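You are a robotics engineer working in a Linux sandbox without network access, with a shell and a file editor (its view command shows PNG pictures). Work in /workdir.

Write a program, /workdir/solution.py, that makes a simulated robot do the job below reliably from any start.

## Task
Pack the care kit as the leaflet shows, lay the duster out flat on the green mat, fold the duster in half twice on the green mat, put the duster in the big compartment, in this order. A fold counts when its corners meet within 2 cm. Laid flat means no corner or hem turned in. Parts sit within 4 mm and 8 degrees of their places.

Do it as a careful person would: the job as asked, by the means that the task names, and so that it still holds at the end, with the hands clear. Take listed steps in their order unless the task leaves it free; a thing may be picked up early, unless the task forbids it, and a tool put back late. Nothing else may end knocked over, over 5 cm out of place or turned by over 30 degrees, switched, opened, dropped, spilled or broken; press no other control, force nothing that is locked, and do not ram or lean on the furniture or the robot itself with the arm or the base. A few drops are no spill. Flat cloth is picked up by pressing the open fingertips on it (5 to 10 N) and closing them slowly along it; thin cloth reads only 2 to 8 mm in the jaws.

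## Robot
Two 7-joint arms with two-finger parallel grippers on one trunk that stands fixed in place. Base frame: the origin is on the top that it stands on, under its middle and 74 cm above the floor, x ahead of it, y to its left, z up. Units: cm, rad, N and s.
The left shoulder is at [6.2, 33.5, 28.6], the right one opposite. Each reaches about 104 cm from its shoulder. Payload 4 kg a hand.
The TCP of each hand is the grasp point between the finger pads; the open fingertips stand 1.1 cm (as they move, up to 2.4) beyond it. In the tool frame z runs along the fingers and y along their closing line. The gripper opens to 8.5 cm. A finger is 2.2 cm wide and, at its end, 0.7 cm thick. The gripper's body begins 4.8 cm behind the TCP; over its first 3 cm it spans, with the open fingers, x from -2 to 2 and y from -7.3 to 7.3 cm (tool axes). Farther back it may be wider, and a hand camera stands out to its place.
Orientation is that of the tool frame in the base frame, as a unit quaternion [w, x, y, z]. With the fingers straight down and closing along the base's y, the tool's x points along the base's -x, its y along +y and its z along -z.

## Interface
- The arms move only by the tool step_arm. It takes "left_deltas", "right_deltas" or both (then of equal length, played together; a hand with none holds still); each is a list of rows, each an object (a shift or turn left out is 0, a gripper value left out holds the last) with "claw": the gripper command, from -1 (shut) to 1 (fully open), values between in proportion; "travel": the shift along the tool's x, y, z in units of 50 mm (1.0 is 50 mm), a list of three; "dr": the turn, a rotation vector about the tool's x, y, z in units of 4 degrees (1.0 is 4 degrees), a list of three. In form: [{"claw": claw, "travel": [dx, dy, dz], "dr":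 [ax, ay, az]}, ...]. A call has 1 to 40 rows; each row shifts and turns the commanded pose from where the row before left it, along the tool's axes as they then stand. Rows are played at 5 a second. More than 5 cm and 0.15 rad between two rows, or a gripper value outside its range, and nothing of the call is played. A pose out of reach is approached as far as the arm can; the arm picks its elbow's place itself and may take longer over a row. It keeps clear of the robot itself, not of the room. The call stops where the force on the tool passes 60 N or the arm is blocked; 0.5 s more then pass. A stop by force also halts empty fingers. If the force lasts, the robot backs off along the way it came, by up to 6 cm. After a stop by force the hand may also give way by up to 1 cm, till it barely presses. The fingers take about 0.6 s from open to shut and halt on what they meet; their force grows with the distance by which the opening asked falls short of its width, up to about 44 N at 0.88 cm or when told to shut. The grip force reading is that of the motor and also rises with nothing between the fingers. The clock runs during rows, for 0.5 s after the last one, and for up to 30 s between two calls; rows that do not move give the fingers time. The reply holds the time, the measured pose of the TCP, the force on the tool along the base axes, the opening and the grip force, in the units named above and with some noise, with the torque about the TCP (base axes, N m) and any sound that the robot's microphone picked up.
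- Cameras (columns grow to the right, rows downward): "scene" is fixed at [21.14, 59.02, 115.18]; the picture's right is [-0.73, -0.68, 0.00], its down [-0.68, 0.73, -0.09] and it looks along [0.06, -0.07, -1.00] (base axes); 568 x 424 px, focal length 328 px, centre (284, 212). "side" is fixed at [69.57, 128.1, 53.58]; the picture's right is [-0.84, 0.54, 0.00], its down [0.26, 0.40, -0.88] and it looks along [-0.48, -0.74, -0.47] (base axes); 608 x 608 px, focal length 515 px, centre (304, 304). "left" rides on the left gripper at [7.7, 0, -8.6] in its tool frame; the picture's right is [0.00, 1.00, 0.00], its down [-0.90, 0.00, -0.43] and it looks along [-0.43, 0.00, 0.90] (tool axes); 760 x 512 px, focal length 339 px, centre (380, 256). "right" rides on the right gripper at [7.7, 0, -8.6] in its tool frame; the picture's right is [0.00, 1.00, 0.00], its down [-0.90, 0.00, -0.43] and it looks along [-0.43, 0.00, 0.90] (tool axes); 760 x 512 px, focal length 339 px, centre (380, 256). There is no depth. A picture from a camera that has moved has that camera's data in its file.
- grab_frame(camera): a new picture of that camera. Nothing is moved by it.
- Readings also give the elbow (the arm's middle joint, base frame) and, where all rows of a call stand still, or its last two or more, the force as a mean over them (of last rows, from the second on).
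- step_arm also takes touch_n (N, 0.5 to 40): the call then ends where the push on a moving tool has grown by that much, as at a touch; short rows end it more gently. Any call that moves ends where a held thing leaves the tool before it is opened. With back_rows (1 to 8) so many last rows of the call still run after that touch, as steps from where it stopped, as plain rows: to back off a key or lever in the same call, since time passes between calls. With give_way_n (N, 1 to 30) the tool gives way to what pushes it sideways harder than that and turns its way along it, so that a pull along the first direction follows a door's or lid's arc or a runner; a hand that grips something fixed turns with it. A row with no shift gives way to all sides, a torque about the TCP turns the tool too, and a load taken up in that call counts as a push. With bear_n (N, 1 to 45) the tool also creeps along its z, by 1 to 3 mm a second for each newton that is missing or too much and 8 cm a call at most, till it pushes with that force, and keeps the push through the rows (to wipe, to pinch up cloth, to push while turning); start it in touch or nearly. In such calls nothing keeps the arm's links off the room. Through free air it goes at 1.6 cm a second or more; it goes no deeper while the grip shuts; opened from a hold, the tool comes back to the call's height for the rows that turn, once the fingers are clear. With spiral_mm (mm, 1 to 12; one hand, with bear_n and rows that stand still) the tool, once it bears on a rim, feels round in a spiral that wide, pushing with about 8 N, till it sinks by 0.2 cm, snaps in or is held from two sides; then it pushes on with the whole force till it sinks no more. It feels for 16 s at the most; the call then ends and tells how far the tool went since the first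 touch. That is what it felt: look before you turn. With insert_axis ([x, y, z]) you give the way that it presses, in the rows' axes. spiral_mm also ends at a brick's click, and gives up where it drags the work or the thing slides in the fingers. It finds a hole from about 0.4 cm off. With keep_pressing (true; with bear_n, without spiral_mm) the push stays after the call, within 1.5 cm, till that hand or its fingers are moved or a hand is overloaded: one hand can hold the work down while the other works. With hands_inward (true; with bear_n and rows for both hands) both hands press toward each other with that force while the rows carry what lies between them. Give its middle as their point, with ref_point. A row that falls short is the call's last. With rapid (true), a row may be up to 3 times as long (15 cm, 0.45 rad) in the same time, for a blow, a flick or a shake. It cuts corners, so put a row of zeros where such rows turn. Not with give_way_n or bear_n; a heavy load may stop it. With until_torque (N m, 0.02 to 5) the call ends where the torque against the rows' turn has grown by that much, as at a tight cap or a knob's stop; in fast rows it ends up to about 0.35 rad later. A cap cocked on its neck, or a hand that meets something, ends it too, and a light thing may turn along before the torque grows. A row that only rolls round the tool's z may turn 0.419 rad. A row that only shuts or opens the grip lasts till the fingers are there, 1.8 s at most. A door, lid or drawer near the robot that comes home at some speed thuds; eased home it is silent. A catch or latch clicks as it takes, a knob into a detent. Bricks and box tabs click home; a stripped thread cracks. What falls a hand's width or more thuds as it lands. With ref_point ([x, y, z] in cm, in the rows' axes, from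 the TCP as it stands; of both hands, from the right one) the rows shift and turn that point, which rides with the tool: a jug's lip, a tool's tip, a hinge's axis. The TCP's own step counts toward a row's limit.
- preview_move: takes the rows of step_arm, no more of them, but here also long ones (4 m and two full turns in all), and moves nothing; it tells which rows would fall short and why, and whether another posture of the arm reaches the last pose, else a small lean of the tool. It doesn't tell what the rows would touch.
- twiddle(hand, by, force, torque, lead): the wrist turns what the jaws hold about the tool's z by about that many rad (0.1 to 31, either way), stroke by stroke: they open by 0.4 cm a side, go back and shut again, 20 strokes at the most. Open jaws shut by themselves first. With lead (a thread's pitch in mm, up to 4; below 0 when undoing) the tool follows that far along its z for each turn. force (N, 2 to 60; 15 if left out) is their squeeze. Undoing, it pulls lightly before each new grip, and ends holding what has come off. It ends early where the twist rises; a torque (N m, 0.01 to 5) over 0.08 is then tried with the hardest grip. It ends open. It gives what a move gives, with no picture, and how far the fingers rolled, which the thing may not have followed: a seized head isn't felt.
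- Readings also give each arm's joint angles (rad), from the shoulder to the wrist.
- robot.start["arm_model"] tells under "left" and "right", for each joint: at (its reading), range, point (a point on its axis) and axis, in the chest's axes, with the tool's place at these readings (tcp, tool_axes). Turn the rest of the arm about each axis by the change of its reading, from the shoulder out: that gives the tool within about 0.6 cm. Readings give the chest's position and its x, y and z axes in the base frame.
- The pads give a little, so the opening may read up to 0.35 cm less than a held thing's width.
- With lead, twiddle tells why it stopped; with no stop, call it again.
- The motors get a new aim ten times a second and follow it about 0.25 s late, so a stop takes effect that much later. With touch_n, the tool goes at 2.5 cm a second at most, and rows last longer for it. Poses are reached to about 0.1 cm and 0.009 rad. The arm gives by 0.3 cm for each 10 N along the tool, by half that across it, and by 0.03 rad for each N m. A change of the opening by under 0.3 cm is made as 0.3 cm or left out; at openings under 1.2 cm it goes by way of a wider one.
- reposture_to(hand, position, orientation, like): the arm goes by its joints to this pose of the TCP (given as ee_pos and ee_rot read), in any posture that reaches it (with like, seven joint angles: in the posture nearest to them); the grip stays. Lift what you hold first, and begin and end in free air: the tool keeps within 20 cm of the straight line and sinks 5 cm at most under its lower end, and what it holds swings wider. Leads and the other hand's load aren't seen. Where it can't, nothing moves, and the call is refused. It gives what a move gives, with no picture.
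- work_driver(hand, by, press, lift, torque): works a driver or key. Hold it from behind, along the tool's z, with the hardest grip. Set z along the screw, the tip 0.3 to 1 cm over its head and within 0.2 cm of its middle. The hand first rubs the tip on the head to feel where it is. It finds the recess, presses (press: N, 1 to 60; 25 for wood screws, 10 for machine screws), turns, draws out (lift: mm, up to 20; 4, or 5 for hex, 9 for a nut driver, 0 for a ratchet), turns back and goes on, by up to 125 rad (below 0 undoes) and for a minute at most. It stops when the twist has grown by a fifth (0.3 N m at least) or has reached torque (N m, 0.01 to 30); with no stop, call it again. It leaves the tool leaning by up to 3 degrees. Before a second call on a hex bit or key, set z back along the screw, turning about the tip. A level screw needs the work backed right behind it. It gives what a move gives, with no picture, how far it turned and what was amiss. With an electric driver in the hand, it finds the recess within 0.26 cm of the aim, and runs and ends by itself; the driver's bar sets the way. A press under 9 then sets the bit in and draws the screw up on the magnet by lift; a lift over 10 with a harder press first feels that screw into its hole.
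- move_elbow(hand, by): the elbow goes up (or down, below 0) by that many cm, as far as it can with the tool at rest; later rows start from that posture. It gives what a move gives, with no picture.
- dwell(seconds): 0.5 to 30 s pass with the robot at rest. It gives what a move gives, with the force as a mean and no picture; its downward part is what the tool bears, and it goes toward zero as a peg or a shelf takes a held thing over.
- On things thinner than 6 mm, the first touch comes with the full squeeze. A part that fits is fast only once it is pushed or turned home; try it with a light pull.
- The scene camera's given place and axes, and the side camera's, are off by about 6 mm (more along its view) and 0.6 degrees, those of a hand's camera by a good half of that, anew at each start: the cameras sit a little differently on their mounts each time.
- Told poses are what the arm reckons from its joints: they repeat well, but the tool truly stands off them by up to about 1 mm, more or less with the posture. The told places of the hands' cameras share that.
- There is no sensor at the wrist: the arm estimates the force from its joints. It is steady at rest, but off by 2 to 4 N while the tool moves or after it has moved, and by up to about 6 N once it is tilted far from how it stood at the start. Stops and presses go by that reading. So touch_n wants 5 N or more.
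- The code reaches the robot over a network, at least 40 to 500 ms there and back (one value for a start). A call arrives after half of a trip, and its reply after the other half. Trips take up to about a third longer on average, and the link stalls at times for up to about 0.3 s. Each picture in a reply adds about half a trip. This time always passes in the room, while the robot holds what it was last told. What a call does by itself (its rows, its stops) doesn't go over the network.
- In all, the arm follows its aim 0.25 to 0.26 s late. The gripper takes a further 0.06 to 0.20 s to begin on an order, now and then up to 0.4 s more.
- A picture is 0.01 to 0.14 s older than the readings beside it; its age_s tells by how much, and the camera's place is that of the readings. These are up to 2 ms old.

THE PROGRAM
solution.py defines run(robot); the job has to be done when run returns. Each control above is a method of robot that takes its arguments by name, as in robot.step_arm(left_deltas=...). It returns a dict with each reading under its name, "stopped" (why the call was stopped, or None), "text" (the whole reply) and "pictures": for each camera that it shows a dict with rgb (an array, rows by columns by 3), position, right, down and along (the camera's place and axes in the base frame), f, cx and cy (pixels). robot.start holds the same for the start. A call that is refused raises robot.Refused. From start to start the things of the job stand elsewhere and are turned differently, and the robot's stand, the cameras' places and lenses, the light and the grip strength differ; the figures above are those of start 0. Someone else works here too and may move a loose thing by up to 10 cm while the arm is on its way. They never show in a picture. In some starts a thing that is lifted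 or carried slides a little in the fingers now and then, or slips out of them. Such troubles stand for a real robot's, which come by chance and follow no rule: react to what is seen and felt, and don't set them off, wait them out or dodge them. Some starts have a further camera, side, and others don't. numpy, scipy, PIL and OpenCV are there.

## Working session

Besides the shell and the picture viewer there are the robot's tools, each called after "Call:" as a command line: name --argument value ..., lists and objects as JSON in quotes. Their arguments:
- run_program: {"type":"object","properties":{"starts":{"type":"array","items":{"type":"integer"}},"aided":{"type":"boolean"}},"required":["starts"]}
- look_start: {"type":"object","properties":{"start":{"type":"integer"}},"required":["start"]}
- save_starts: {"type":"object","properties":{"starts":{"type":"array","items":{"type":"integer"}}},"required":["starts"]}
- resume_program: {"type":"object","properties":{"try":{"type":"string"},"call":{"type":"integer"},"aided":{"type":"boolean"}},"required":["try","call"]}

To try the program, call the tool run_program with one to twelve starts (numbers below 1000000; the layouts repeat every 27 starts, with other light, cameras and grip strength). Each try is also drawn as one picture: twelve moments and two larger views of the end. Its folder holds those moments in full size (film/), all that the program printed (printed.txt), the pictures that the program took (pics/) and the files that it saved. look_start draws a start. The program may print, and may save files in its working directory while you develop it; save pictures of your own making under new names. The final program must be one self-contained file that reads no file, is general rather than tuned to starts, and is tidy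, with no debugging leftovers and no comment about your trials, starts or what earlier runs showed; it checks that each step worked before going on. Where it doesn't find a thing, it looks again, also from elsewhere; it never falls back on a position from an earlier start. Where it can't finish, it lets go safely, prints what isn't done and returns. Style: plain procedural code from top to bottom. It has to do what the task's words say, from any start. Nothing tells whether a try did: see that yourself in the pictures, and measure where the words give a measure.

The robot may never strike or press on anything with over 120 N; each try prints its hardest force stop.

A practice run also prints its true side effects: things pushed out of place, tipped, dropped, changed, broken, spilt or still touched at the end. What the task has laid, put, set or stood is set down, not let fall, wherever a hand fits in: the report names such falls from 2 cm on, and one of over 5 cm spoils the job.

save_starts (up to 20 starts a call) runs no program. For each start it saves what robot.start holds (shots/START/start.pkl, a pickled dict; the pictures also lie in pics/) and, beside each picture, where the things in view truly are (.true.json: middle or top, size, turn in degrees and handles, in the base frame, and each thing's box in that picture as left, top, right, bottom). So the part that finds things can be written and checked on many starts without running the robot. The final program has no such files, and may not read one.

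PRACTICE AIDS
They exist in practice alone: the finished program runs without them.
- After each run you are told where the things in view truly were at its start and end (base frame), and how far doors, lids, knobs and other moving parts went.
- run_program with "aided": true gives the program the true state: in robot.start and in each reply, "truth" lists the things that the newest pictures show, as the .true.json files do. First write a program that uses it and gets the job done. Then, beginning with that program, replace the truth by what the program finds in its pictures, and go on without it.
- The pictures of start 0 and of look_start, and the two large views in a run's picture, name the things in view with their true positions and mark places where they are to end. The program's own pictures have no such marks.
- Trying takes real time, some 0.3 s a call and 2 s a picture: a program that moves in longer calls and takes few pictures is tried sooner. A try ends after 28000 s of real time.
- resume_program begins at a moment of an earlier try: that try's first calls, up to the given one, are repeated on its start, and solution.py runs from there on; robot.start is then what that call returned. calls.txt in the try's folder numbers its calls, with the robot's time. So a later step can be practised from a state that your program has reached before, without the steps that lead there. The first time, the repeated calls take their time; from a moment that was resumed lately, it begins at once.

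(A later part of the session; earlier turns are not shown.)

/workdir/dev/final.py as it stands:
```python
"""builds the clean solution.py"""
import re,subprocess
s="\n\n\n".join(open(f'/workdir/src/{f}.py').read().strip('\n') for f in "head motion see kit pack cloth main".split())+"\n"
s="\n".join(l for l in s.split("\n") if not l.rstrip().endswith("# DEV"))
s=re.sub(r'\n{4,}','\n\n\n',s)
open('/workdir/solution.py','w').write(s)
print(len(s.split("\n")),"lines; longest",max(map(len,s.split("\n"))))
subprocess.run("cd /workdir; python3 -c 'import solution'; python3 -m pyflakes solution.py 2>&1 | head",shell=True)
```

Call:
resume_program --try "084_start315" --call 213 --aided true

```text
start 315: the program ran to its end; ended at 605 s after 84 calls; force stops 0; side effects: none; picture: runs/086_start315/film.png
truly, at the start (base frame, cm): string wax stick middle [18.9, 95.3, 3.2], turned 161.0 degrees; cleaner bottle middle [22.6, 87.5, 4.3], turned -144.0 degrees; lemon oil bottle middle [38.5, 92.3, 3.8], turned -163.0 degrees; pick tin middle [1.2, 90.6, 1.5], turned -65.0 degrees; steel slide middle [3.6, 74.3, 2.8], turned 118.0 degrees; fret eraser middle [16.2, 89.7, 1.4], turned 55.0 degrees; string winder middle [30.8, 91.6, 1.1], turned 80.0 degrees; duster middle [23.4, 13.4, 2.2], its own corners [[16.0, 8.2, 0.6], [19.5, 15.3, 0.1], [25.9, 21.5, 0.1], [26.5, 3.8, 0.1]], 21% lying open; green mat top [22.7, 43.0, 0.2], turned 90.0 degrees; big compartment top [30.2, 72.5, 0.6], turned 90.0 degrees; leaflet middle [-11.0, 63.1, 13.3], turned 85.0 degrees; care case middle [23.7, 72.5, 1.3], turned 90.0 degrees; folded teal t-shirt middle [25.0, -12.5, 3.1], turned 91.0 degrees; folded teal t-shirt middle [24.7, -12.9, 1.0], turned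 89.0 degrees
truly, at the end (base frame, cm): string wax stick middle [10.7, 73.8, 3.8], turned 162.0 degrees; cleaner bottle middle [10.7, 65.3, 4.9], turned -142.0 degrees; lemon oil bottle middle [10.7, 69.8, 4.4], turned -161.0 degrees; pick tin middle [10.6, 79.0, 2.1], turned -17.0 degrees; steel slide middle [16.7, 65.5, 3.4], turned 171.0 degrees; fret eraser middle [16.7, 70.4, 2.0], turned 90.0 degrees; string winder middle [17.2, 77.9, 1.7], turned 91.0 degrees; duster middle [29.6, 71.6, 1.1], its own corners [[22.6, 64.4, 1.0], [22.6, 65.4, 1.9], [22.2, 65.0, 0.7], [22.2, 65.5, 1.0]], 27% lying open; green mat top [22.7, 43.0, 0.2], turned 90.0 degrees; big compartment top [30.2, 72.6, 0.6], turned 90.0 degrees; care case middle [23.7, 72.6, 1.3], turned 90.0 degrees; folded teal t-shirt middle [25.0, -12.5, 3.1], turned 91.0 degrees; folded teal t-shirt middle [24.7, -12.9, 1.0], turned 89.0 degrees; leaflet middle [-11.0, 63.1, 13.3], turned 85.0 degrees
 426 s  The duster lies flat on the mat. Folding it.
 478 s  The duster lies folded once. Folding it again.
 552 s  The duster lies folded twice. Putting it in the big compartment.
```

```bash
cd /workdir; python3 dev/final.py; cp solution.py dev/solution_run2.py; diff dev/solution_run1.py solution.py; python3 -c "import solution"; grep -nE "DEV|truth|log\(|dus\(|open\(" solution.py; wc solution.py
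```

```text
python3.13: No module named pyflakes
1582 lines; longest 159
1359,1362c1359,1362
< def at_edge(hand, y, z, gap):
<     """The pose that points along the table's front edge, with the lower fingertip at this y and z, and the closer to the edge the lower it is."""
<     back = SIGN[hand] * (np.pi / 2 - 0.25)
<     return scooping((S["edge"] + 1.7 + 0.06 * z, y), z, back - np.pi / 2, -1.05 * heading(back), gap)
---
> def at_edge(hand, side, out, depth, z, gap):
>     """The pose that points along the table's front edge, with the lower fingertip so far out from it and so deep behind the cloth's side."""
>     back = SIGN[hand] * (np.pi / 2 - 0.12)
>     return scooping((S["edge"] + out, side - depth * SIGN[hand]), z, back - np.pi / 2, -1.05 * heading(back), gap)
1366c1366,1369
<     """Each hand comes from its side and shuts on the corner that hangs over the table's edge. Tells whether both hold."""
---
>     """Each hand comes from its side and shuts on the corner that hangs over the table's edge. Tells whether both hold.
> 
>     The lower finger rises behind the corner and swings it outward, so that it is not folded under.
>     """
1370,1373c1373,1378
<     sides, gaps = {"right": rim.min(), "left": rim.max()}, np.r_[np.linspace(8.5, 0, 10), 0, 0]
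<     outside = {h: at_edge(h, sides[h] + 2.5 * SIGN[h], -5, 8.5) for h in HANDS}
<     if come_over(outside, 14, 8.5) and move({h: [outside[h], shifted(outside[h], (0, -(2.5 + DEPTH) * SIGN[h]))] for h in HANDS}, step=1.5):
<         move({h: [at_edge(h, sides[h] - DEPTH * SIGN[h], 0.2 - 5.2 * gap / 8.5, gap) for gap in gaps] for h in HANDS}, gap=gaps)
---
>     sides = {"right": rim.min(), "left": rim.max()}
>     way = [(1.25, 2.9, -5.2, 8.5), (1.25, 2.9, -4, 7), (1.45, 2.8, -3, 5.3), (1.8, 2.6, -2, 3.7), (1.9, DEPTH, -0.9, 1.8)] + 3 * [(1.7, DEPTH, 0.2, 0)]
>     marks = np.vstack([np.linspace(a, b, 3)[1:] for a, b in itertools.pairwise(way)])
>     outside = {h: at_edge(h, sides[h], 1.75, -2.5, *way[0][2:]) for h in HANDS}
>     if come_over(outside, 14, 8.5) and move({h: [outside[h], at_edge(h, sides[h], *way[0])] for h in HANDS}, step=1.5):
>         move({h: [at_edge(h, sides[h], *mark) for mark in marks] for h in HANDS}, gap=marks[:, 3])
1482,1483c1487,1488
< def put_away(corners, spine):
<     """The left hand grips all layers at the last fold, on the side that faces about toward the angle spine.
---
> def put_away(corners, spine, depth):
>     """The left hand grips all layers so deep behind the last fold, on the side that faces about toward the angle spine.
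1489c1494
<     spine, point, middle, lean = bearing(-way), start + 1.1 * way, compartment(), 0.5
---
>     spine, point, middle, lean = bearing(-way), start + depth * way, compartment(), 0.5
1495c1500
<     marks += [(middle + (0, y), z, 1) for y, z in ((-19, 6), (-6, 6), (1, 4.5)) if middle[1] + y > marks[-1][0][1] + 2] + [(middle + (0, 6.3), 2.3, 1)]
---
>     marks += [(middle + (0, y), z, 1) for y, z in ((-19, 6), (-6, 6), (1, 4.5)) if middle[1] + y > marks[-1][0][1] + 2] + [(middle + (0, 7.4 - depth), 2.3, 1)]
1516c1521
<         blunt = np.array([0.9, 1.15, 1.15, 0.8]) + np.clip(0.1 * (steps.count(lay_flat) - 2), 0, 0.4)
---
>         blunt = np.array([0.62, 0.85, 0.75, 0.8]) + np.clip(0.07 * (steps.count(lay_flat) - 2), 0, 0.5)
1525c1530
<             spine, step = put_away(corners, spine), put_away
---
>             spine, step = put_away(corners, spine, 1.45 + 0.35 * tries[put_away]), put_away
1534c1539
<         elif far_hem(ring, 1) and tries[lay_flat] < (7 if area(ring) > 0.65 * SIDE ** 2 else not folds):
---
>         elif far_hem(ring, 1) and tries[lay_flat] < (4 if area(ring) > 0.65 * SIDE ** 2 else not folds):
608:            slopes = np.array(np.gradient(np.log(img.mean(2) + 0.03))) * (img.min(2) > 0.62 * img.max(2))
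1103:    mask, shade = sample(mask_of(view, "tan"), uv), np.log(np.nan_to_num(sample(view["img"], uv)[..., :2].sum(2)) + 0.02)
 1581 11155 81686 solution.py
```

Call:
run_program --starts '[401,402,403,404,405,406,407,408,409,410,411,412]' --aided false

```text
start 401: the program ran to its end; ended at 799 s after 336 calls; force stops 0; side effects: none; picture: runs/087_start401/film.png
truly, at the start (base frame, cm): string wax stick middle [39.8, 98.6, 3.2], turned 98.0 degrees; cleaner bottle middle [14.5, 95.4, 4.3], turned 76.0 degrees; lemon oil bottle middle [31.7, 91.1, 3.8], turned -17.0 degrees; pick tin middle [22.6, 88.6, 1.5], turned 170.0 degrees; steel slide middle [15.1, 87.6, 2.8], turned -128.0 degrees; fret eraser middle [24.1, 95.7, 1.4], turned 34.0 degrees; string winder middle [38.9, 88.5, 1.1], turned 96.0 degrees; duster middle [28.7, 13.3, 1.9], its own corners [[19.5, 10.7, 0.6], [23.3, 15.4, 0.1], [27.4, 22.2, 0.1], [29.9, 2.2, 0.1]], 21% lying open; green mat top [22.7, 43.0, 0.2], turned 90.0 degrees; big compartment top [30.2, 72.5, 0.6], turned 90.0 degrees; leaflet middle [-9.0, 75.3, 13.3], turned 97.0 degrees; folded teal t-shirt middle [25.0, -12.5, 3.1], turned 91.0 degrees; folded teal t-shirt middle [24.7, -12.9, 1.0], turned 89.0 degrees; care case middle [23.7, 72.5, 1.3], turned 90.0 degrees
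truly, at the end (base frame, cm): string wax stick middle [10.5, 73.3, 3.8], turned 99.0 degrees; cleaner bottle middle [10.5, 64.9, 4.9], turned 77.0 degrees; lemon oil bottle middle [10.6, 69.3, 4.4], turned -15.0 degrees; pick tin middle [10.6, 78.5, 2.1], turned 171.0 degrees; steel slide middle [16.6, 65.0, 3.4], turned -126.0 degrees; fret eraser middle [16.6, 70.0, 2.0], turned 90.0 degrees; string winder middle [17.0, 77.5, 1.7], turned 92.0 degrees; duster middle [29.7, 71.9, 1.0], its own corners [[22.4, 65.5, 1.4], [22.5, 65.5, 0.7], [22.6, 64.7, 0.7], [22.7, 64.7, 1.3]], 26% lying open; green mat top [22.7, 43.0, 0.2], turned 90.0 degrees; big compartment top [30.0, 72.3, 0.6], turned 90.0 degrees; folded teal t-shirt middle [25.0, -12.5, 3.1], turned 91.0 degrees; folded teal t-shirt middle [24.7, -12.9, 1.0], turned 89.0 degrees; care case middle [23.5, 72.3, 1.3], turned 90.0 degrees; leaflet middle [-9.0, 75.3, 13.3], turned 97.0 degrees
  60 s  The fret eraser sits in its pocket.
  88 s  The string winder sits in its pocket.
 116 s  The steel slide sits in its pocket.
 144 s  The pick tin sits in its pocket.
 173 s  The cleaner bottle sits in its pocket.
 223 s  The lemon oil bottle sits in its pocket.
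 253 s  The string wax stick sits in its pocket.
 270 s  Opening the duster out.
 322 s  Opening the duster out.
 528 s  Laying the duster flat by its far hem.
 620 s  The duster lies flat on the mat. Folding it.
 674 s  The duster lies folded once. Folding it again.
 732 s  The duster lies folded twice. Putting it in the big compartment.
 798 s  Done: the kit is packed, and the duster lies folded twice in the big compartment.

start 402: the program ran to its end; ended at 783 s after 331 calls; force stops 0; side effects: none; picture: runs/087_start402/film.png
truly, at the start (base frame, cm): string wax stick middle [20.1, 93.0, 3.2], turned 32.0 degrees; cleaner bottle middle [10.0, 87.7, 4.3], turned -70.0 degrees; lemon oil bottle middle [31.1, 95.2, 3.8], turned 168.0 degrees; pick tin middle [21.8, 86.8, 1.5], turned 4.0 degrees; steel slide middle [30.4, 87.7, 2.8], turned 91.0 degrees; fret eraser middle [-1.2, 96.1, 1.4], turned 104.0 degrees; string winder middle [40.9, 89.5, 1.1], turned 88.0 degrees; duster middle [26.6, 12.1, 2.2], its own corners [[17.6, 8.4, 1.2], [22.8, 15.0, 0.1], [32.1, 21.2, 0.1], [24.1, 5.5, 0.1]], 21% lying open; green mat top [22.7, 43.0, 0.2], turned 90.0 degrees; big compartment top [30.2, 72.5, 0.6], turned 90.0 degrees; leaflet middle [-6.1, 66.9, 13.3], turned 86.0 degrees; folded teal t-shirt middle [25.0, -12.5, 3.1], turned 91.0 degrees; folded teal t-shirt middle [24.7, -12.9, 1.0], turned 89.0 degrees; care case middle [23.7, 72.5, 1.3], turned 90.0 degrees
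truly, at the end (base frame, cm): string wax stick middle [10.6, 73.6, 3.8], turned 30.0 degrees; cleaner bottle middle [10.7, 65.2, 4.9], turned -68.0 degrees; lemon oil bottle middle [10.6, 69.6, 4.4], turned 170.0 degrees; pick tin middle [10.7, 78.7, 2.1], turned 7.0 degrees; steel slide middle [16.6, 65.3, 3.4], turned 91.0 degrees; fret eraser middle [16.6, 70.3, 2.0], turned 90.0 degrees; string winder middle [17.0, 77.7, 1.7], turned 91.0 degrees; duster middle [30.2, 72.0, 1.0], its own corners [[23.6, 64.8, 2.3], [23.6, 64.9, 2.1], [23.9, 64.5, 0.9], [23.9, 64.8, 0.7]], 26% lying open; green mat top [22.7, 43.0, 0.2], turned 90.0 degrees; big compartment top [30.2, 72.5, 0.6], turned 90.0 degrees; folded teal t-shirt middle [25.0, -12.5, 3.1], turned 91.0 degrees; folded teal t-shirt middle [24.7, -12.9, 1.0], turned 89.0 degrees; care case middle [23.7, 72.5, 1.3], turned 90.0 degrees; leaflet middle [-6.1, 66.9, 13.3], turned 86.0 degrees
  59 s  The fret eraser sits in its pocket.
  85 s  The string winder sits in its pocket.
 118 s  The steel slide sits in its pocket.
 145 s  The pick tin sits in its pocket.
 173 s  The cleaner bottle sits in its pocket.
 202 s  The lemon oil bottle sits in its pocket.
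 230 s  The string wax stick sits in its pocket.
 246 s  Opening the duster out.
 340 s  Laying the duster flat by its far hem.
 429 s  Laying the duster flat by its far hem.
 504 s  Laying the duster flat by its far hem.
 592 s  The duster lies flat on the mat. Folding it.
 646 s  The duster lies folded once. Folding it again.
 717 s  The duster lies folded twice. Putting it in the big compartment.
 783 s  Done: the kit is packed, and the duster lies folded twice in the big compartment.

start 403: the program ran to its end; ended at 736 s after 352 calls; force stops 0; side effects: none; picture: runs/087_start403/film.png
truly, at the start (base frame, cm): string wax stick middle [15.3, 87.3, 3.2], turned -79.0 degrees; cleaner bottle middle [40.3, 96.0, 4.3], turned 129.0 degrees; lemon oil bottle middle [20.6, 95.3, 3.8], turned 129.0 degrees; pick tin middle [31.8, 88.1, 1.5], turned -49.0 degrees; steel slide middle [19.6, 88.2, 2.8], turned 23.0 degrees; fret eraser middle [8.6, 89.3, 1.4], turned 143.0 degrees; string winder middle [41.0, 88.1, 1.1], turned 55.0 degrees; duster middle [31.0, 14.8, 2.0], its own corners [[23.1, 7.2, 0.8], [24.4, 15.6, 0.1], [31.4, 22.6, 0.1], [32.7, 9.2, 0.7]], 24% lying open; green mat top [22.7, 43.0, 0.2], turned 90.0 degrees; big compartment top [30.2, 72.5, 0.6], turned 90.0 degrees; care case middle [23.7, 72.5, 1.3], turned 90.0 degrees; leaflet middle [-11.5, 59.6, 13.3], turned 95.0 degrees; folded teal t-shirt middle [25.0, -12.5, 3.1], turned 91.0 degrees; folded teal t-shirt middle [24.7, -12.9, 1.0], turned 89.0 degrees
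truly, at the end (base frame, cm): string wax stick middle [10.5, 73.8, 3.8], turned -77.0 degrees; cleaner bottle middle [10.5, 65.2, 4.9], turned 42.0 degrees; lemon oil bottle middle [10.5, 69.7, 4.4], turned 132.0 degrees; pick tin middle [10.6, 78.8, 2.1], turned -46.0 degrees; steel slide middle [16.6, 65.3, 3.4], turned 64.0 degrees; fret eraser middle [16.5, 70.3, 2.0], turned 89.0 degrees; string winder middle [17.0, 77.7, 1.7], turned 89.0 degrees; duster middle [29.6, 72.1, 1.0], its own corners [[22.6, 65.3, 1.3], [22.6, 65.5, 1.5], [22.2, 65.7, 0.7], [22.2, 65.6, 1.0]], 25% lying open; green mat top [22.7, 43.0, 0.2], turned 90.0 degrees; big compartment top [30.1, 72.5, 0.6], turned 90.0 degrees; folded teal t-shirt middle [25.0, -12.5, 3.1], turned 91.0 degrees; folded teal t-shirt middle [24.7, -12.9, 1.0], turned 89.0 degrees; care case middle [23.6, 72.5, 1.3], turned 90.0 degrees; leaflet middle [-11.5, 59.6, 13.3], turned 95.0 degrees
  55 s  Looking for the fret eraser.
  95 s  The fret eraser sits in its pocket.
 123 s  The string winder sits in its pocket.
 149 s  The steel slide sits in its pocket.
 174 s  The pick tin sits in its pocket.
 191 s  Looking for the cleaner bottle.
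 221 s  Looking for the cleaner bottle.
 262 s  Looking for the cleaner bottle.
 303 s  The cleaner bottle sits in its pocket.
 334 s  The lemon oil bottle sits in its pocket.
 360 s  The string wax stick sits in its pocket.
 374 s  Opening the duster out.
 484 s  Laying the duster flat by its far hem.
 558 s  The duster lies flat on the mat. Folding it.
 613 s  The duster lies folded once. Folding it again.
 679 s  The duster lies folded twice. Putting it in the big compartment.
 736 s  Done: the kit is packed, and the duster lies folded twice in the big compartment.

start 404: the program ran to its end; ended at 1100 s after 483 calls; force stops 0; side effects: none; picture: runs/087_start404/film.png
truly, at the start (base frame, cm): string wax stick middle [36.0, 96.1, 3.2], turned -22.0 degrees; cleaner bottle middle [21.8, 96.0, 4.3], turned -42.0 degrees; lemon oil bottle middle [15.5, 89.0, 3.8], turned 13.0 degrees; pick tin middle [2.6, 88.8, 1.5], turned -93.0 degrees; steel slide middle [28.4, 96.1, 2.8], turned -56.0 degrees; fret eraser middle [22.2, 89.3, 1.4], turned 109.0 degrees; string winder middle [32.4, 87.3, 1.1], turned -164.0 degrees; duster middle [21.1, 10.7, 2.2], its own corners [[13.2, 6.2, 0.9], [16.3, 12.6, 0.1], [20.8, 20.0, 0.1], [21.1, 1.6, 0.1]], 20% lying open; green mat top [17.7, 43.0, 0.2], turned 90.0 degrees; big compartment top [25.2, 72.5, 0.6], turned 90.0 degrees; leaflet middle [-13.2, 57.4, 13.3], turned 93.0 degrees; care case middle [18.7, 72.5, 1.3], turned 90.0 degrees; folded teal t-shirt middle [20.0, -12.5, 3.1], turned 91.0 degrees; folded teal t-shirt middle [19.7, -12.9, 1.0], turned 89.0 degrees
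truly, at the end (base frame, cm): string wax stick middle [5.7, 73.9, 3.8], turned -21.0 degrees; cleaner bottle middle [5.6, 65.5, 4.9], turned -41.0 degrees; lemon oil bottle middle [5.7, 69.8, 4.4], turned 14.0 degrees; pick tin middle [5.7, 79.1, 2.1], turned -68.0 degrees; steel slide middle [11.6, 65.6, 3.4], turned -18.0 degrees; fret eraser middle [11.5, 70.6, 2.0], turned 90.0 degrees; string winder middle [12.0, 77.9, 1.7], turned 91.0 degrees; duster middle [24.6, 71.6, 1.0], its own corners [[17.3, 64.6, 1.1], [18.0, 65.1, 1.2], [17.5, 64.7, 0.7], [17.1, 64.7, 0.9]], 27% lying open; green mat top [17.7, 43.0, 0.2], turned 90.0 degrees; big compartment top [25.1, 72.6, 0.6], turned 90.0 degrees; folded teal t-shirt middle [20.0, -12.5, 3.1], turned 91.0 degrees; care case middle [18.6, 72.7, 1.3], turned 90.0 degrees; folded teal t-shirt middle [19.7, -12.9, 1.0], turned 89.0 degrees; leaflet middle [-13.2, 57.4, 13.3], turned 93.0 degrees
  67 s  The fret eraser sits in its pocket.
  93 s  The string winder sits in its pocket.
 119 s  The steel slide sits in its pocket.
 141 s  The pick tin sits in its pocket.
 164 s  The cleaner bottle sits in its pocket.
 188 s  The lemon oil bottle sits in its pocket.
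 214 s  The string wax stick sits in its pocket.
 228 s  Opening the duster out.
 282 s  Opening the duster out.
 483 s  Laying the duster flat by its far hem.
 561 s  The duster lies flat on the mat. Folding it.
 614 s  The duster lies folded once. Folding it again.
 679 s  The duster lies folded twice. Putting it in the big compartment.
 716 s  The duster lies folded twice. Putting it in the big compartment.
 778 s  Opening the duster out.
 851 s  Laying the duster flat by its far hem.
 925 s  The duster lies flat on the mat. Folding it.
 975 s  The duster lies folded once. Folding it again.
1038 s  The duster lies folded twice. Putting it in the big compartment.
1100 s  Done: the kit is packed, and the duster lies folded twice in the big compartment.

start 405: the program ran to its end; ended at 1244 s after 490 calls; force stops 0; side effects: none; picture: runs/087_start405/film.png
truly, at the start (base frame, cm): string wax stick middle [28.1, 85.3, 3.2], turned -8.0 degrees; cleaner bottle middle [1.6, 77.1, 4.3], turned 76.0 degrees; lemon oil bottle middle [5.8, 88.6, 3.8], turned -151.0 degrees; pick tin middle [-1.1, 87.2, 1.5], turned -167.0 degrees; steel slide middle [13.3, 87.4, 2.8], turned 107.0 degrees; fret eraser middle [22.0, 91.4, 1.4], turned -10.0 degrees; string winder middle [34.8, 89.4, 1.1], turned -178.0 degrees; duster middle [21.5, 14.2, 2.2], its own corners [[13.5, 9.9, 0.7], [17.9, 16.7, 0.1], [26.8, 22.1, 0.1], [19.4, 5.5, 0.1]], 19% lying open; green mat top [22.7, 43.0, 0.2], turned 90.0 degrees; big compartment top [30.2, 72.5, 0.6], turned 90.0 degrees; folded teal t-shirt middle [25.0, -12.5, 3.1], turned 91.0 degrees; care case middle [23.7, 72.5, 1.3], turned 90.0 degrees; folded teal t-shirt middle [24.7, -12.9, 1.0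], turned 89.0 degrees
truly, at the end (base frame, cm): string wax stick middle [10.7, 73.8, 3.8], turned -7.0 degrees; cleaner bottle middle [10.7, 65.3, 4.9], turned 123.0 degrees; lemon oil bottle middle [10.7, 69.7, 4.4], turned -109.0 degrees; pick tin middle [10.7, 78.8, 2.1], turned -120.0 degrees; steel slide middle [16.8, 65.3, 3.4], turned 108.0 degrees; fret eraser middle [16.8, 70.4, 2.0], turned -90.0 degrees; string winder middle [17.0, 77.7, 1.7], turned 91.0 degrees; duster middle [29.8, 72.0, 1.0], its own corners [[22.4, 65.6, 1.1], [22.5, 65.7, 0.9], [22.6, 65.6, 1.7], [22.6, 65.2, 1.1]], 26% lying open; green mat top [22.7, 43.0, 0.2], turned 90.0 degrees; big compartment top [30.2, 72.6, 0.6], turned 90.0 degrees; folded teal t-shirt middle [25.0, -12.5, 3.1], turned 91.0 degrees; folded teal t-shirt middle [24.7, -12.9, 1.0], turned 89.0 degrees; care case middle [23.7, 72.6, 1.3], turned 90.0 degrees; leaflet middle [-12.7, 60.4, 13.3], turned 90.0 degrees
  59 s  The fret eraser sits in its pocket.
  90 s  The string winder sits in its pocket.
 119 s  The steel slide sits in its pocket.
 148 s  The pick tin sits in its pocket.
 174 s  The cleaner bottle sits in its pocket.
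 204 s  The lemon oil bottle sits in its pocket.
 234 s  The string wax stick sits in its pocket.
 250 s  Opening the duster out.
 420 s  Laying the duster flat by its far hem.
 484 s  Opening the duster out.
 704 s  Laying the duster flat by its far hem.
 787 s  Laying the duster flat by its far hem.
 877 s  Laying the duster flat by its far hem.
 964 s  Laying the duster flat by its far hem.
1055 s  The duster lies flat on the mat. Folding it.
1112 s  The duster lies folded once. Folding it again.
1182 s  The duster lies folded twice. Putting it in the big compartment.
1244 s  Done: the kit is packed, and the duster lies folded twice in the big compartment.

start 406: the program ran to its end; ended at 618 s after 268 calls; force stops 0; side effects: none; picture: runs/087_start406/film.png
truly, at the start (base frame, cm): string wax stick middle [11.3, 97.1, 3.2], turned -39.0 degrees; cleaner bottle middle [-5.5, 83.9, 4.3], turned -74.0 degrees; lemon oil bottle middle [32.3, 96.5, 3.8], turned -24.0 degrees; pick tin middle [5.4, 87.5, 1.5], turned -25.0 degrees; steel slide middle [12.1, 92.8, 2.8], turned -87.0 degrees; fret eraser middle [20.6, 97.4, 1.4], turned 137.0 degrees; string winder middle [20.3, 88.8, 1.1], turned -173.0 degrees; duster middle [20.9, 14.8, 2.3], its own corners [[12.5, 11.1, 0.6], [16.4, 16.3, 0.1], [24.0, 23.3, 0.1], [21.7, 5.9, 0.1]], 21% lying open; green mat top [17.7, 43.0, 0.2], turned 90.0 degrees; big compartment top [25.2, 72.5, 0.6], turned 90.0 degrees; folded teal t-shirt middle [20.0, -12.5, 3.1], turned 91.0 degrees; folded teal t-shirt middle [19.7, -12.9, 1.0], turned 89.0 degrees; care case middle [18.7, 72.5, 1.3], turned 90.0 degrees
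truly, at the end (base frame, cm): string wax stick middle [5.7, 73.7, 3.8], turned -38.0 degrees; cleaner bottle middle [5.6, 65.1, 4.9], turned -27.0 degrees; lemon oil bottle middle [5.7, 69.5, 4.4], turned -26.0 degrees; pick tin middle [5.7, 78.8, 2.1], turned -25.0 degrees; steel slide middle [11.7, 65.4, 3.4], turned -88.0 degrees; fret eraser middle [11.7, 70.3, 2.0], turned 91.0 degrees; string winder middle [12.0, 77.7, 1.7], turned 90.0 degrees; duster middle [24.7, 71.9, 1.1], its own corners [[17.9, 64.5, 1.0], [17.8, 65.3, 1.3], [17.5, 65.0, 0.7], [17.6, 65.7, 0.9]], 25% lying open; green mat top [17.7, 43.0, 0.2], turned 90.0 degrees; big compartment top [25.2, 72.5, 0.6], turned 90.0 degrees; folded teal t-shirt middle [20.0, -12.5, 3.1], turned 91.0 degrees; care case middle [18.7, 72.5, 1.3], turned 90.0 degrees; folded teal t-shirt middle [19.7, -12.9, 1.0], turned 89.0 degrees; leaflet middle [-12.2, 58.0, 13.3], turned 88.0 degrees
  58 s  The fret eraser sits in its pocket.
  89 s  The string winder sits in its pocket.
 120 s  The steel slide sits in its pocket.
 148 s  The pick tin sits in its pocket.
 177 s  The cleaner bottle sits in its pocket.
 210 s  The lemon oil bottle sits in its pocket.
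 240 s  The string wax stick sits in its pocket.
 256 s  Opening the duster out.
 335 s  Laying the duster flat by its far hem.
 415 s  The duster lies flat on the mat. Folding it.
 475 s  The duster lies folded once. Folding it again.
 550 s  The duster lies folded twice. Putting it in the big compartment.
 617 s  Done: the kit is packed, and the duster lies folded twice in the big compartment.

start 407: the program ran to its end; ended at 481 s after 228 calls; force stops 0; side effects: none; picture: runs/087_start407/film.png
truly, at the start (base frame, cm): string wax stick middle [37.8, 91.0, 3.2], turned 4.0 degrees; cleaner bottle middle [-3.2, 95.6, 4.3], turned 31.0 degrees; lemon oil bottle middle [18.8, 93.0, 3.8], turned 83.0 degrees; pick tin middle [12.0, 92.4, 1.5], turned 27.0 degrees; steel slide middle [24.1, 97.7, 2.8], turned -95.0 degrees; fret eraser middle [8.5, 99.2, 1.4], turned -104.0 degrees; string winder middle [32.9, 99.2, 1.1], turned 172.0 degrees; duster middle [26.6, 16.5, 2.2], its own corners [[18.0, 14.0, 0.1], [21.7, 19.1, 0.1], [30.4, 24.4, 1.1], [27.4, 4.6, 0.1]], 20% lying open; green mat top [17.7, 48.0, 0.2], turned 90.0 degrees; big compartment top [25.2, 77.5, 0.6], turned 90.0 degrees; folded teal t-shirt middle [20.0, -7.5, 3.1], turned 91.0 degrees; folded teal t-shirt middle [19.7, -7.9, 1.0], turned 89.0 degrees
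truly, at the end (base frame, cm): string wax stick middle [37.8, 91.0, 3.2], turned 4.0 degrees; cleaner bottle middle [-3.2, 95.6, 4.3], turned 31.0 degrees; lemon oil bottle middle [18.8, 93.0, 3.8], turned 83.0 degrees; pick tin middle [12.0, 92.4, 1.5], turned 27.0 degrees; steel slide middle [24.1, 97.7, 2.8], turned -95.0 degrees; fret eraser middle [11.8, 75.3, 2.0], turned -90.0 degrees; string winder middle [12.4, 82.3, 2.3], turned 89.0 degrees; duster middle [26.6, 16.5, 2.2], its own corners [[18.0, 14.0, 0.1], [21.7, 19.1, 0.1], [30.4, 24.4, 1.1], [27.4, 4.6, 0.1]], 20% lying open; green mat top [17.7, 48.0, 0.2], turned 90.0 degrees; big compartment top [25.3, 77.4, 0.6], turned 89.0 degrees; care case middle [18.8, 77.5, 1.3], turned 89.0 degrees; folded teal t-shirt middle [20.0, -7.5, 3.1], turned 91.0 degrees; folded teal t-shirt middle [19.7, -7.9, 1.0], turned 89.0 degrees
  89 s  The fret eraser sits in its pocket.
 123 s  Looking for the string winder.
 167 s  Looking for the string winder.
 210 s  Looking for the string winder.
 253 s  Looking for the string winder.
 297 s  Looking for the string winder.
 342 s  Looking for the string winder.
 386 s  Looking for the string winder.
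 432 s  Looking for the string winder.
 475 s  Stopped, as the string winder is not in its pocket. Not done: packing the kit; laying out, folding and putting away the duster; the last check of the kit.

start 408: the program ran to its end; ended at 780 s after 354 calls; force stops 0; side effects: none; picture: runs/087_start408/film.png
truly, at the start (base frame, cm): string wax stick middle [16.0, 87.8, 3.2], turned 7.0 degrees; cleaner bottle middle [2.7, 84.4, 4.3], turned -70.0 degrees; lemon oil bottle middle [10.5, 96.0, 3.8], turned 105.0 degrees; pick tin middle [21.5, 87.2, 1.5], turned 87.0 degrees; steel slide middle [15.1, 92.9, 2.8], turned 88.0 degrees; fret eraser middle [28.2, 90.1, 1.4], turned -70.0 degrees; string winder middle [39.1, 91.7, 1.1], turned 58.0 degrees; duster middle [29.1, 12.0, 2.3], its own corners [[21.3, 8.4, 0.1], [23.7, 17.4, 0.1], [30.7, 21.2, 0.1], [30.7, 1.8, 0.1]], 20% lying open; green mat top [22.7, 43.0, 0.2], turned 90.0 degrees; big compartment top [30.2, 72.5, 0.6], turned 90.0 degrees; folded teal t-shirt middle [25.0, -12.5, 3.1], turned 91.0 degrees; folded teal t-shirt middle [24.7, -12.9, 1.0], turned 89.0 degrees; care case middle [23.7, 72.5, 1.3], turned 90.0 degrees
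truly, at the end (base frame, cm): string wax stick middle [10.7, 73.6, 3.8], turned 9.0 degrees; cleaner bottle middle [10.8, 65.2, 4.9], turned -24.0 degrees; lemon oil bottle middle [10.7, 69.7, 4.4], turned 103.0 degrees; pick tin middle [10.7, 78.8, 2.1], turned 44.0 degrees; steel slide middle [16.7, 65.3, 3.4], turned 73.0 degrees; fret eraser middle [16.7, 70.4, 2.0], turned -91.0 degrees; string winder middle [17.0, 77.7, 1.7], turned 92.0 degrees; duster middle [29.1, 72.2, 1.1], its own corners [[21.5, 66.5, 1.1], [21.6, 66.7, 1.3], [21.4, 65.2, 1.0], [21.4, 65.9, 1.0]], 26% lying open; green mat top [22.7, 43.0, 0.2], turned 90.0 degrees; big compartment top [30.2, 72.5, 0.6], turned 90.0 degrees; folded teal t-shirt middle [25.0, -12.5, 3.1], turned 91.0 degrees; folded teal t-shirt middle [24.7, -12.9, 1.0], turned 89.0 degrees; care case middle [23.7, 72.5, 1.3], turned 90.0 degrees; leaflet middle [-12.1, 67.0, 13.3], turned 89.0 degrees
  53 s  The fret eraser sits in its pocket.
  78 s  The string winder sits in its pocket.
 105 s  The steel slide sits in its pocket.
 130 s  The pick tin sits in its pocket.
 157 s  The cleaner bottle sits in its pocket.
 185 s  The lemon oil bottle sits in its pocket.
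 211 s  The string wax stick sits in its pocket.
 227 s  Opening the duster out.
 331 s  Laying the duster flat by its far hem.
 398 s  Laying the duster flat by its far hem.
 484 s  Opening the duster out.
 508 s  Laying the duster flat by its far hem.
 618 s  The duster lies flat on the mat. Folding it.
 667 s  The duster lies folded once. Folding it again.
 721 s  The duster lies folded twice. Putting it in the big compartment.
 780 s  Done: the kit is packed, and the duster lies folded twice in the big compartment.

start 409: the program ran to its end; ended at 978 s after 410 calls; force stops 0; side effects: none; picture: runs/087_start409/film.png
truly, at the start (base frame, cm): string wax stick middle [26.2, 94.6, 3.2], turned -139.0 degrees; cleaner bottle middle [12.6, 87.4, 4.3], turned -90.0 degrees; lemon oil bottle middle [35.0, 97.3, 3.8], turned 161.0 degrees; pick tin middle [20.3, 89.6, 1.5], turned 109.0 degrees; steel slide middle [8.6, 95.1, 2.8], turned -39.0 degrees; fret eraser middle [27.1, 85.8, 1.4], turned 90.0 degrees; string winder middle [38.0, 88.4, 1.1], turned -98.0 degrees; duster middle [33.4, 13.4, 2.0], its own corners [[25.3, 7.7, 1.4], [28.7, 14.6, 0.1], [32.6, 21.8, 0.1], [38.0, 4.3, 0.6]], 22% lying open; green mat top [22.7, 43.0, 0.2], turned 90.0 degrees; big compartment top [30.2, 72.5, 0.6], turned 90.0 degrees; leaflet middle [-10.3, 69.3, 13.3], turned 89.0 degrees; folded teal t-shirt middle [25.0, -12.5, 3.1], turned 91.0 degrees; folded teal t-shirt middle [24.7, -12.9, 1.0], turned 89.0 degrees; care case middle [23.7, 72.5, 1.3], turned 90.0 degrees
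truly, at the end (base frame, cm): string wax stick middle [10.8, 73.7, 3.8], turned -137.0 degrees; cleaner bottle middle [11.0, 65.2, 4.9], turned -89.0 degrees; lemon oil bottle middle [10.9, 69.6, 4.4], turned 163.0 degrees; pick tin middle [10.8, 78.8, 2.1], turned 73.0 degrees; steel slide middle [16.9, 65.2, 3.4], turned -37.0 degrees; fret eraser middle [16.9, 70.3, 2.0], turned 89.0 degrees; string winder middle [17.3, 77.6, 1.7], turned 90.0 degrees; duster middle [29.8, 71.9, 1.0], its own corners [[22.7, 64.9, 1.3], [23.1, 65.2, 1.0], [22.8, 65.1, 1.8], [23.0, 64.7, 1.5]], 24% lying open; green mat top [22.7, 43.0, 0.2], turned 90.0 degrees; big compartment top [30.3, 72.5, 0.6], turned 90.0 degrees; folded teal t-shirt middle [25.0, -12.5, 3.1], turned 91.0 degrees; folded teal t-shirt middle [24.7, -12.9, 1.0], turned 89.0 degrees; care case middle [23.8, 72.5, 1.3], turned 90.0 degrees; leaflet middle [-10.3, 69.3, 13.3], turned 89.0 degrees
  57 s  The fret eraser sits in its pocket.
  94 s  The string winder sits in its pocket.
 130 s  The steel slide sits in its pocket.
 145 s  Looking for the pick tin.
 184 s  The pick tin sits in its pocket.
 208 s  The cleaner bottle sits in its pocket.
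 235 s  The lemon oil bottle sits in its pocket.
 261 s  The string wax stick sits in its pocket.
 276 s  Opening the duster out.
 629 s  Laying the duster flat by its far hem.
 705 s  Laying the duster flat by its far hem.
 789 s  The duster lies flat on the mat. Folding it.
 841 s  The duster lies folded once. Folding it again.
 914 s  The duster lies folded twice. Putting it in the big compartment.
 978 s  Done: the kit is packed, and the duster lies folded twice in the big compartment.

start 410: the program ran to its end; ended at 491 s after 240 calls; force stops 0; side effects: none; picture: runs/087_start410/film.png
truly, at the start (base frame, cm): string wax stick middle [41.3, 96.2, 3.2], turned -179.0 degrees; cleaner bottle middle [5.5, 88.9, 4.3], turned -45.0 degrees; lemon oil bottle middle [8.4, 94.9, 3.8], turned -82.0 degrees; pick tin middle [22.9, 88.5, 1.5], turned -11.0 degrees; steel slide middle [17.0, 93.7, 2.8], turned -153.0 degrees; fret eraser middle [-4.8, 88.5, 1.4], turned 64.0 degrees; string winder middle [38.9, 88.1, 1.1], turned -20.0 degrees; duster middle [22.7, 15.2, 2.2], its own corners [[13.7, 12.6, 0.1], [18.6, 17.8, 0.1], [25.0, 24.4, 0.1], [23.3, 5.7, 0.6]], 23% lying open; green mat top [22.7, 43.0, 0.2], turned 90.0 degrees; big compartment top [30.2, 72.5, 0.6], turned 90.0 degrees; folded teal t-shirt middle [25.0, -12.5, 3.1], turned 91.0 degrees; folded teal t-shirt middle [24.7, -12.9, 1.0], turned 89.0 degrees; leaflet middle [-9.5, 60.1, 13.3], turned 85.0 degrees; care case middle [23.7, 72.5, 1.3], turned 90.0 degrees
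truly, at the end (base frame, cm): string wax stick middle [41.3, 96.2, 3.2], turned -179.0 degrees; cleaner bottle middle [5.5, 88.9, 4.3], turned -45.0 degrees; lemon oil bottle middle [8.4, 94.9, 3.8], turned -82.0 degrees; pick tin middle [22.9, 88.5, 1.5], turned -11.0 degrees; steel slide middle [22.0, 59.1, 3.0], turned -161.0 degrees; fret eraser middle [16.8, 70.4, 2.0], turned 90.0 degrees; string winder middle [17.2, 77.9, 1.7], turned 91.0 degrees; duster middle [22.7, 15.2, 2.2], its own corners [[13.7, 12.6, 0.1], [18.6, 17.8, 0.1], [25.0, 24.4, 0.1], [23.3, 5.7, 0.6]], 23% lying open; green mat top [22.7, 43.0, 0.2], turned 90.0 degrees; big compartment top [30.4, 72.8, 0.6], turned 90.0 degrees; folded teal t-shirt middle [25.0, -12.5, 3.1], turned 91.0 degrees; folded teal t-shirt middle [24.7, -12.9, 1.0], turned 89.0 degrees; leaflet middle [-9.5, 60.1, 13.3], turned 85.0 degrees; care case middle [23.9, 72.7, 1.3], turned 90.0 degrees
  54 s  The fret eraser sits in its pocket.
  85 s  The string winder sits in its pocket.
 120 s  Looking for the steel slide.
 162 s  Looking for the steel slide.
 207 s  Looking for the steel slide.
 306 s  Looking for the steel slide.
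 486 s  Stopped, as the steel slide was not found. Not done: packing the kit; laying out, folding and putting away the duster; the last check of the kit.

start 411: the program ran to its end; ended at 2123 s after 827 calls; force stops 0; side effects: none; picture: runs/087_start411/film.png
truly, at the start (base frame, cm): string wax stick middle [39.6, 85.6, 3.2], turned -10.0 degrees; cleaner bottle middle [30.4, 88.5, 4.3], turned 44.0 degrees; lemon oil bottle middle [5.2, 88.8, 3.8], turned -57.0 degrees; pick tin middle [22.1, 88.5, 1.5], turned 106.0 degrees; steel slide middle [12.6, 93.7, 2.8], turned -65.0 degrees; fret eraser middle [7.9, 96.2, 1.4], turned -170.0 degrees; string winder middle [38.5, 92.6, 1.1], turned -22.0 degrees; duster middle [24.7, 13.6, 2.3], its own corners [[16.1, 11.6, 0.1], [20.7, 16.2, 0.1], [29.2, 21.1, 0.1], [23.6, 4.2, 0.1]], 20% lying open; green mat top [22.7, 43.0, 0.2], turned 90.0 degrees; big compartment top [30.2, 72.5, 0.6], turned 90.0 degrees; leaflet middle [-12.8, 64.3, 13.3], turned 89.0 degrees; care case middle [23.7, 72.5, 1.3], turned 90.0 degrees; folded teal t-shirt middle [25.0, -12.5, 3.1], turned 91.0 degrees; folded teal t-shirt middle [24.7, -12.9, 1.0], turned 89.0 degrees
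truly, at the end (base frame, cm): string wax stick middle [10.6, 73.1, 3.8], turned -9.0 degrees; cleaner bottle middle [10.6, 64.7, 4.9], turned 45.0 degrees; lemon oil bottle middle [10.6, 69.1, 4.4], turned -16.0 degrees; pick tin middle [10.6, 78.2, 2.1], turned 74.0 degrees; steel slide middle [16.7, 64.8, 3.4], turned -64.0 degrees; fret eraser middle [16.7, 69.7, 2.0], turned -90.0 degrees; string winder middle [17.0, 77.2, 1.7], turned 90.0 degrees; duster middle [30.0, 71.5, 1.0], its own corners [[23.7, 63.8, 0.7], [23.3, 64.2, 1.2], [23.4, 64.1, 1.9], [25.0, 65.4, 1.1]], 26% lying open; green mat top [22.7, 43.0, 0.2], turned 90.0 degrees; big compartment top [30.1, 72.1, 0.6], turned 90.0 degrees; folded teal t-shirt middle [25.0, -12.5, 3.1], turned 91.0 degrees; folded teal t-shirt middle [24.7, -12.9, 1.0], turned 89.0 degrees; care case middle [23.6, 72.1, 1.3], turned 90.0 degrees; leaflet middle [-12.8, 64.3, 13.3], turned 89.0 degrees
  64 s  The fret eraser sits in its pocket.
  98 s  The string winder sits in its pocket.
 124 s  The steel slide sits in its pocket.
 150 s  The pick tin sits in its pocket.
 175 s  The cleaner bottle sits in its pocket.
 201 s  The lemon oil bottle sits in its pocket.
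 228 s  The string wax stick sits in its pocket.
 246 s  Opening the duster out.
 533 s  Laying the duster flat by its far hem.
 606 s  Laying the duster flat by its far hem.
 680 s  Laying the duster flat by its far hem.
 765 s  Laying the duster flat by its far hem.
 854 s  Opening the duster out.
1031 s  Laying the duster flat by its far hem.
1122 s  Laying the duster flat by its far hem.
1195 s  Laying the duster flat by its far hem.
1278 s  The duster lies flat on the mat. Folding it.
1335 s  The duster lies folded once. Folding it again.
1404 s  The duster lies folded twice. Putting it in the big compartment.
1446 s  The duster lies folded twice. Putting it in the big compartment.
1502 s  Opening the duster out.
1704 s  Opening the duster out.
1779 s  Laying the duster flat by its far hem.
1865 s  Laying the duster flat by its far hem.
1939 s  The duster lies flat on the mat. Folding it.
1990 s  The duster lies folded once. Folding it again.
2058 s  The duster lies folded twice. Putting it in the big compartment.
2123 s  Done: the kit is packed, and the duster lies folded twice in the big compartment.

start 412: the program ran to its end; ended at 560 s after 283 calls; force stops 0; side effects: none; picture: runs/087_start412/film.png
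truly, at the start (base frame, cm): string wax stick middle [19.3, 90.3, 3.2], turned -130.0 degrees; cleaner bottle middle [3.8, 83.5, 4.3], turned 11.0 degrees; lemon oil bottle middle [13.9, 89.2, 3.8], turned 61.0 degrees; pick tin middle [18.0, 82.9, 1.5], turned -179.0 degrees; steel slide middle [43.8, 76.6, 2.8], turned -18.0 degrees; fret eraser middle [24.4, 81.5, 1.4], turned 139.0 degrees; string winder middle [38.0, 88.0, 1.1], turned 66.0 degrees; duster middle [26.1, 9.9, 2.3], its own corners [[17.6, 5.2, 0.8], [20.7, 10.3, 0.1], [28.3, 19.4, 0.1], [27.3, 2.5, 0.1]], 20% lying open; green mat top [22.7, 38.0, 0.2], turned 90.0 degrees; big compartment top [30.2, 67.5, 0.6], turned 90.0 degrees; leaflet middle [-10.9, 62.1, 13.3], turned 88.0 degrees; care case middle [23.7, 67.5, 1.3], turned 90.0 degrees; folded teal t-shirt middle [25.0, -17.5, 3.1], turned 91.0 degrees; folded teal t-shirt middle [24.7, -17.9, 1.0], turned 89.0 degrees
truly, at the end (base frame, cm): string wax stick middle [10.7, 68.7, 3.8], turned -129.0 degrees; cleaner bottle middle [10.6, 60.2, 4.9], turned 60.0 degrees; lemon oil bottle middle [10.7, 64.5, 4.4], turned 85.0 degrees; pick tin middle [10.6, 73.8, 2.1], turned -176.0 degrees; steel slide middle [16.7, 60.4, 3.4], turned -17.0 degrees; fret eraser middle [16.7, 65.4, 2.0], turned 90.0 degrees; string winder middle [17.1, 72.6, 1.7], turned 90.0 degrees; duster middle [29.9, 66.6, 1.0], its own corners [[23.1, 59.3, 1.1], [23.1, 60.0, 1.2], [23.0, 59.6, 0.7], [22.8, 59.7, 0.9]], 26% lying open; green mat top [22.7, 38.0, 0.2], turned 90.0 degrees; big compartment top [30.2, 67.5, 0.6], turned 90.0 degrees; folded teal t-shirt middle [25.0, -17.5, 3.1], turned 91.0 degrees; folded teal t-shirt middle [24.7, -17.9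, 1.0], turned 89.0 degrees; care case middle [23.7, 67.5, 1.3], turned 90.0 degrees; leaflet middle [-10.9, 62.1, 13.3], turned 88.0 degrees
  49 s  The fret eraser sits in its pocket.
  71 s  The string winder sits in its pocket.
  94 s  The steel slide sits in its pocket.
 117 s  The pick tin sits in its pocket.
 142 s  The cleaner bottle sits in its pocket.
 167 s  The lemon oil bottle sits in its pocket.
 191 s  The string wax stick sits in its pocket.
 205 s  Opening the duster out.
 304 s  Laying the duster flat by its far hem.
 376 s  The duster lies flat on the mat. Folding it.
 427 s  The duster lies folded once. Folding it again.
 494 s  The duster lies folded twice. Putting it in the big compartment.
 560 s  Done: the kit is packed, and the duster lies folded twice in the big compartment.
```

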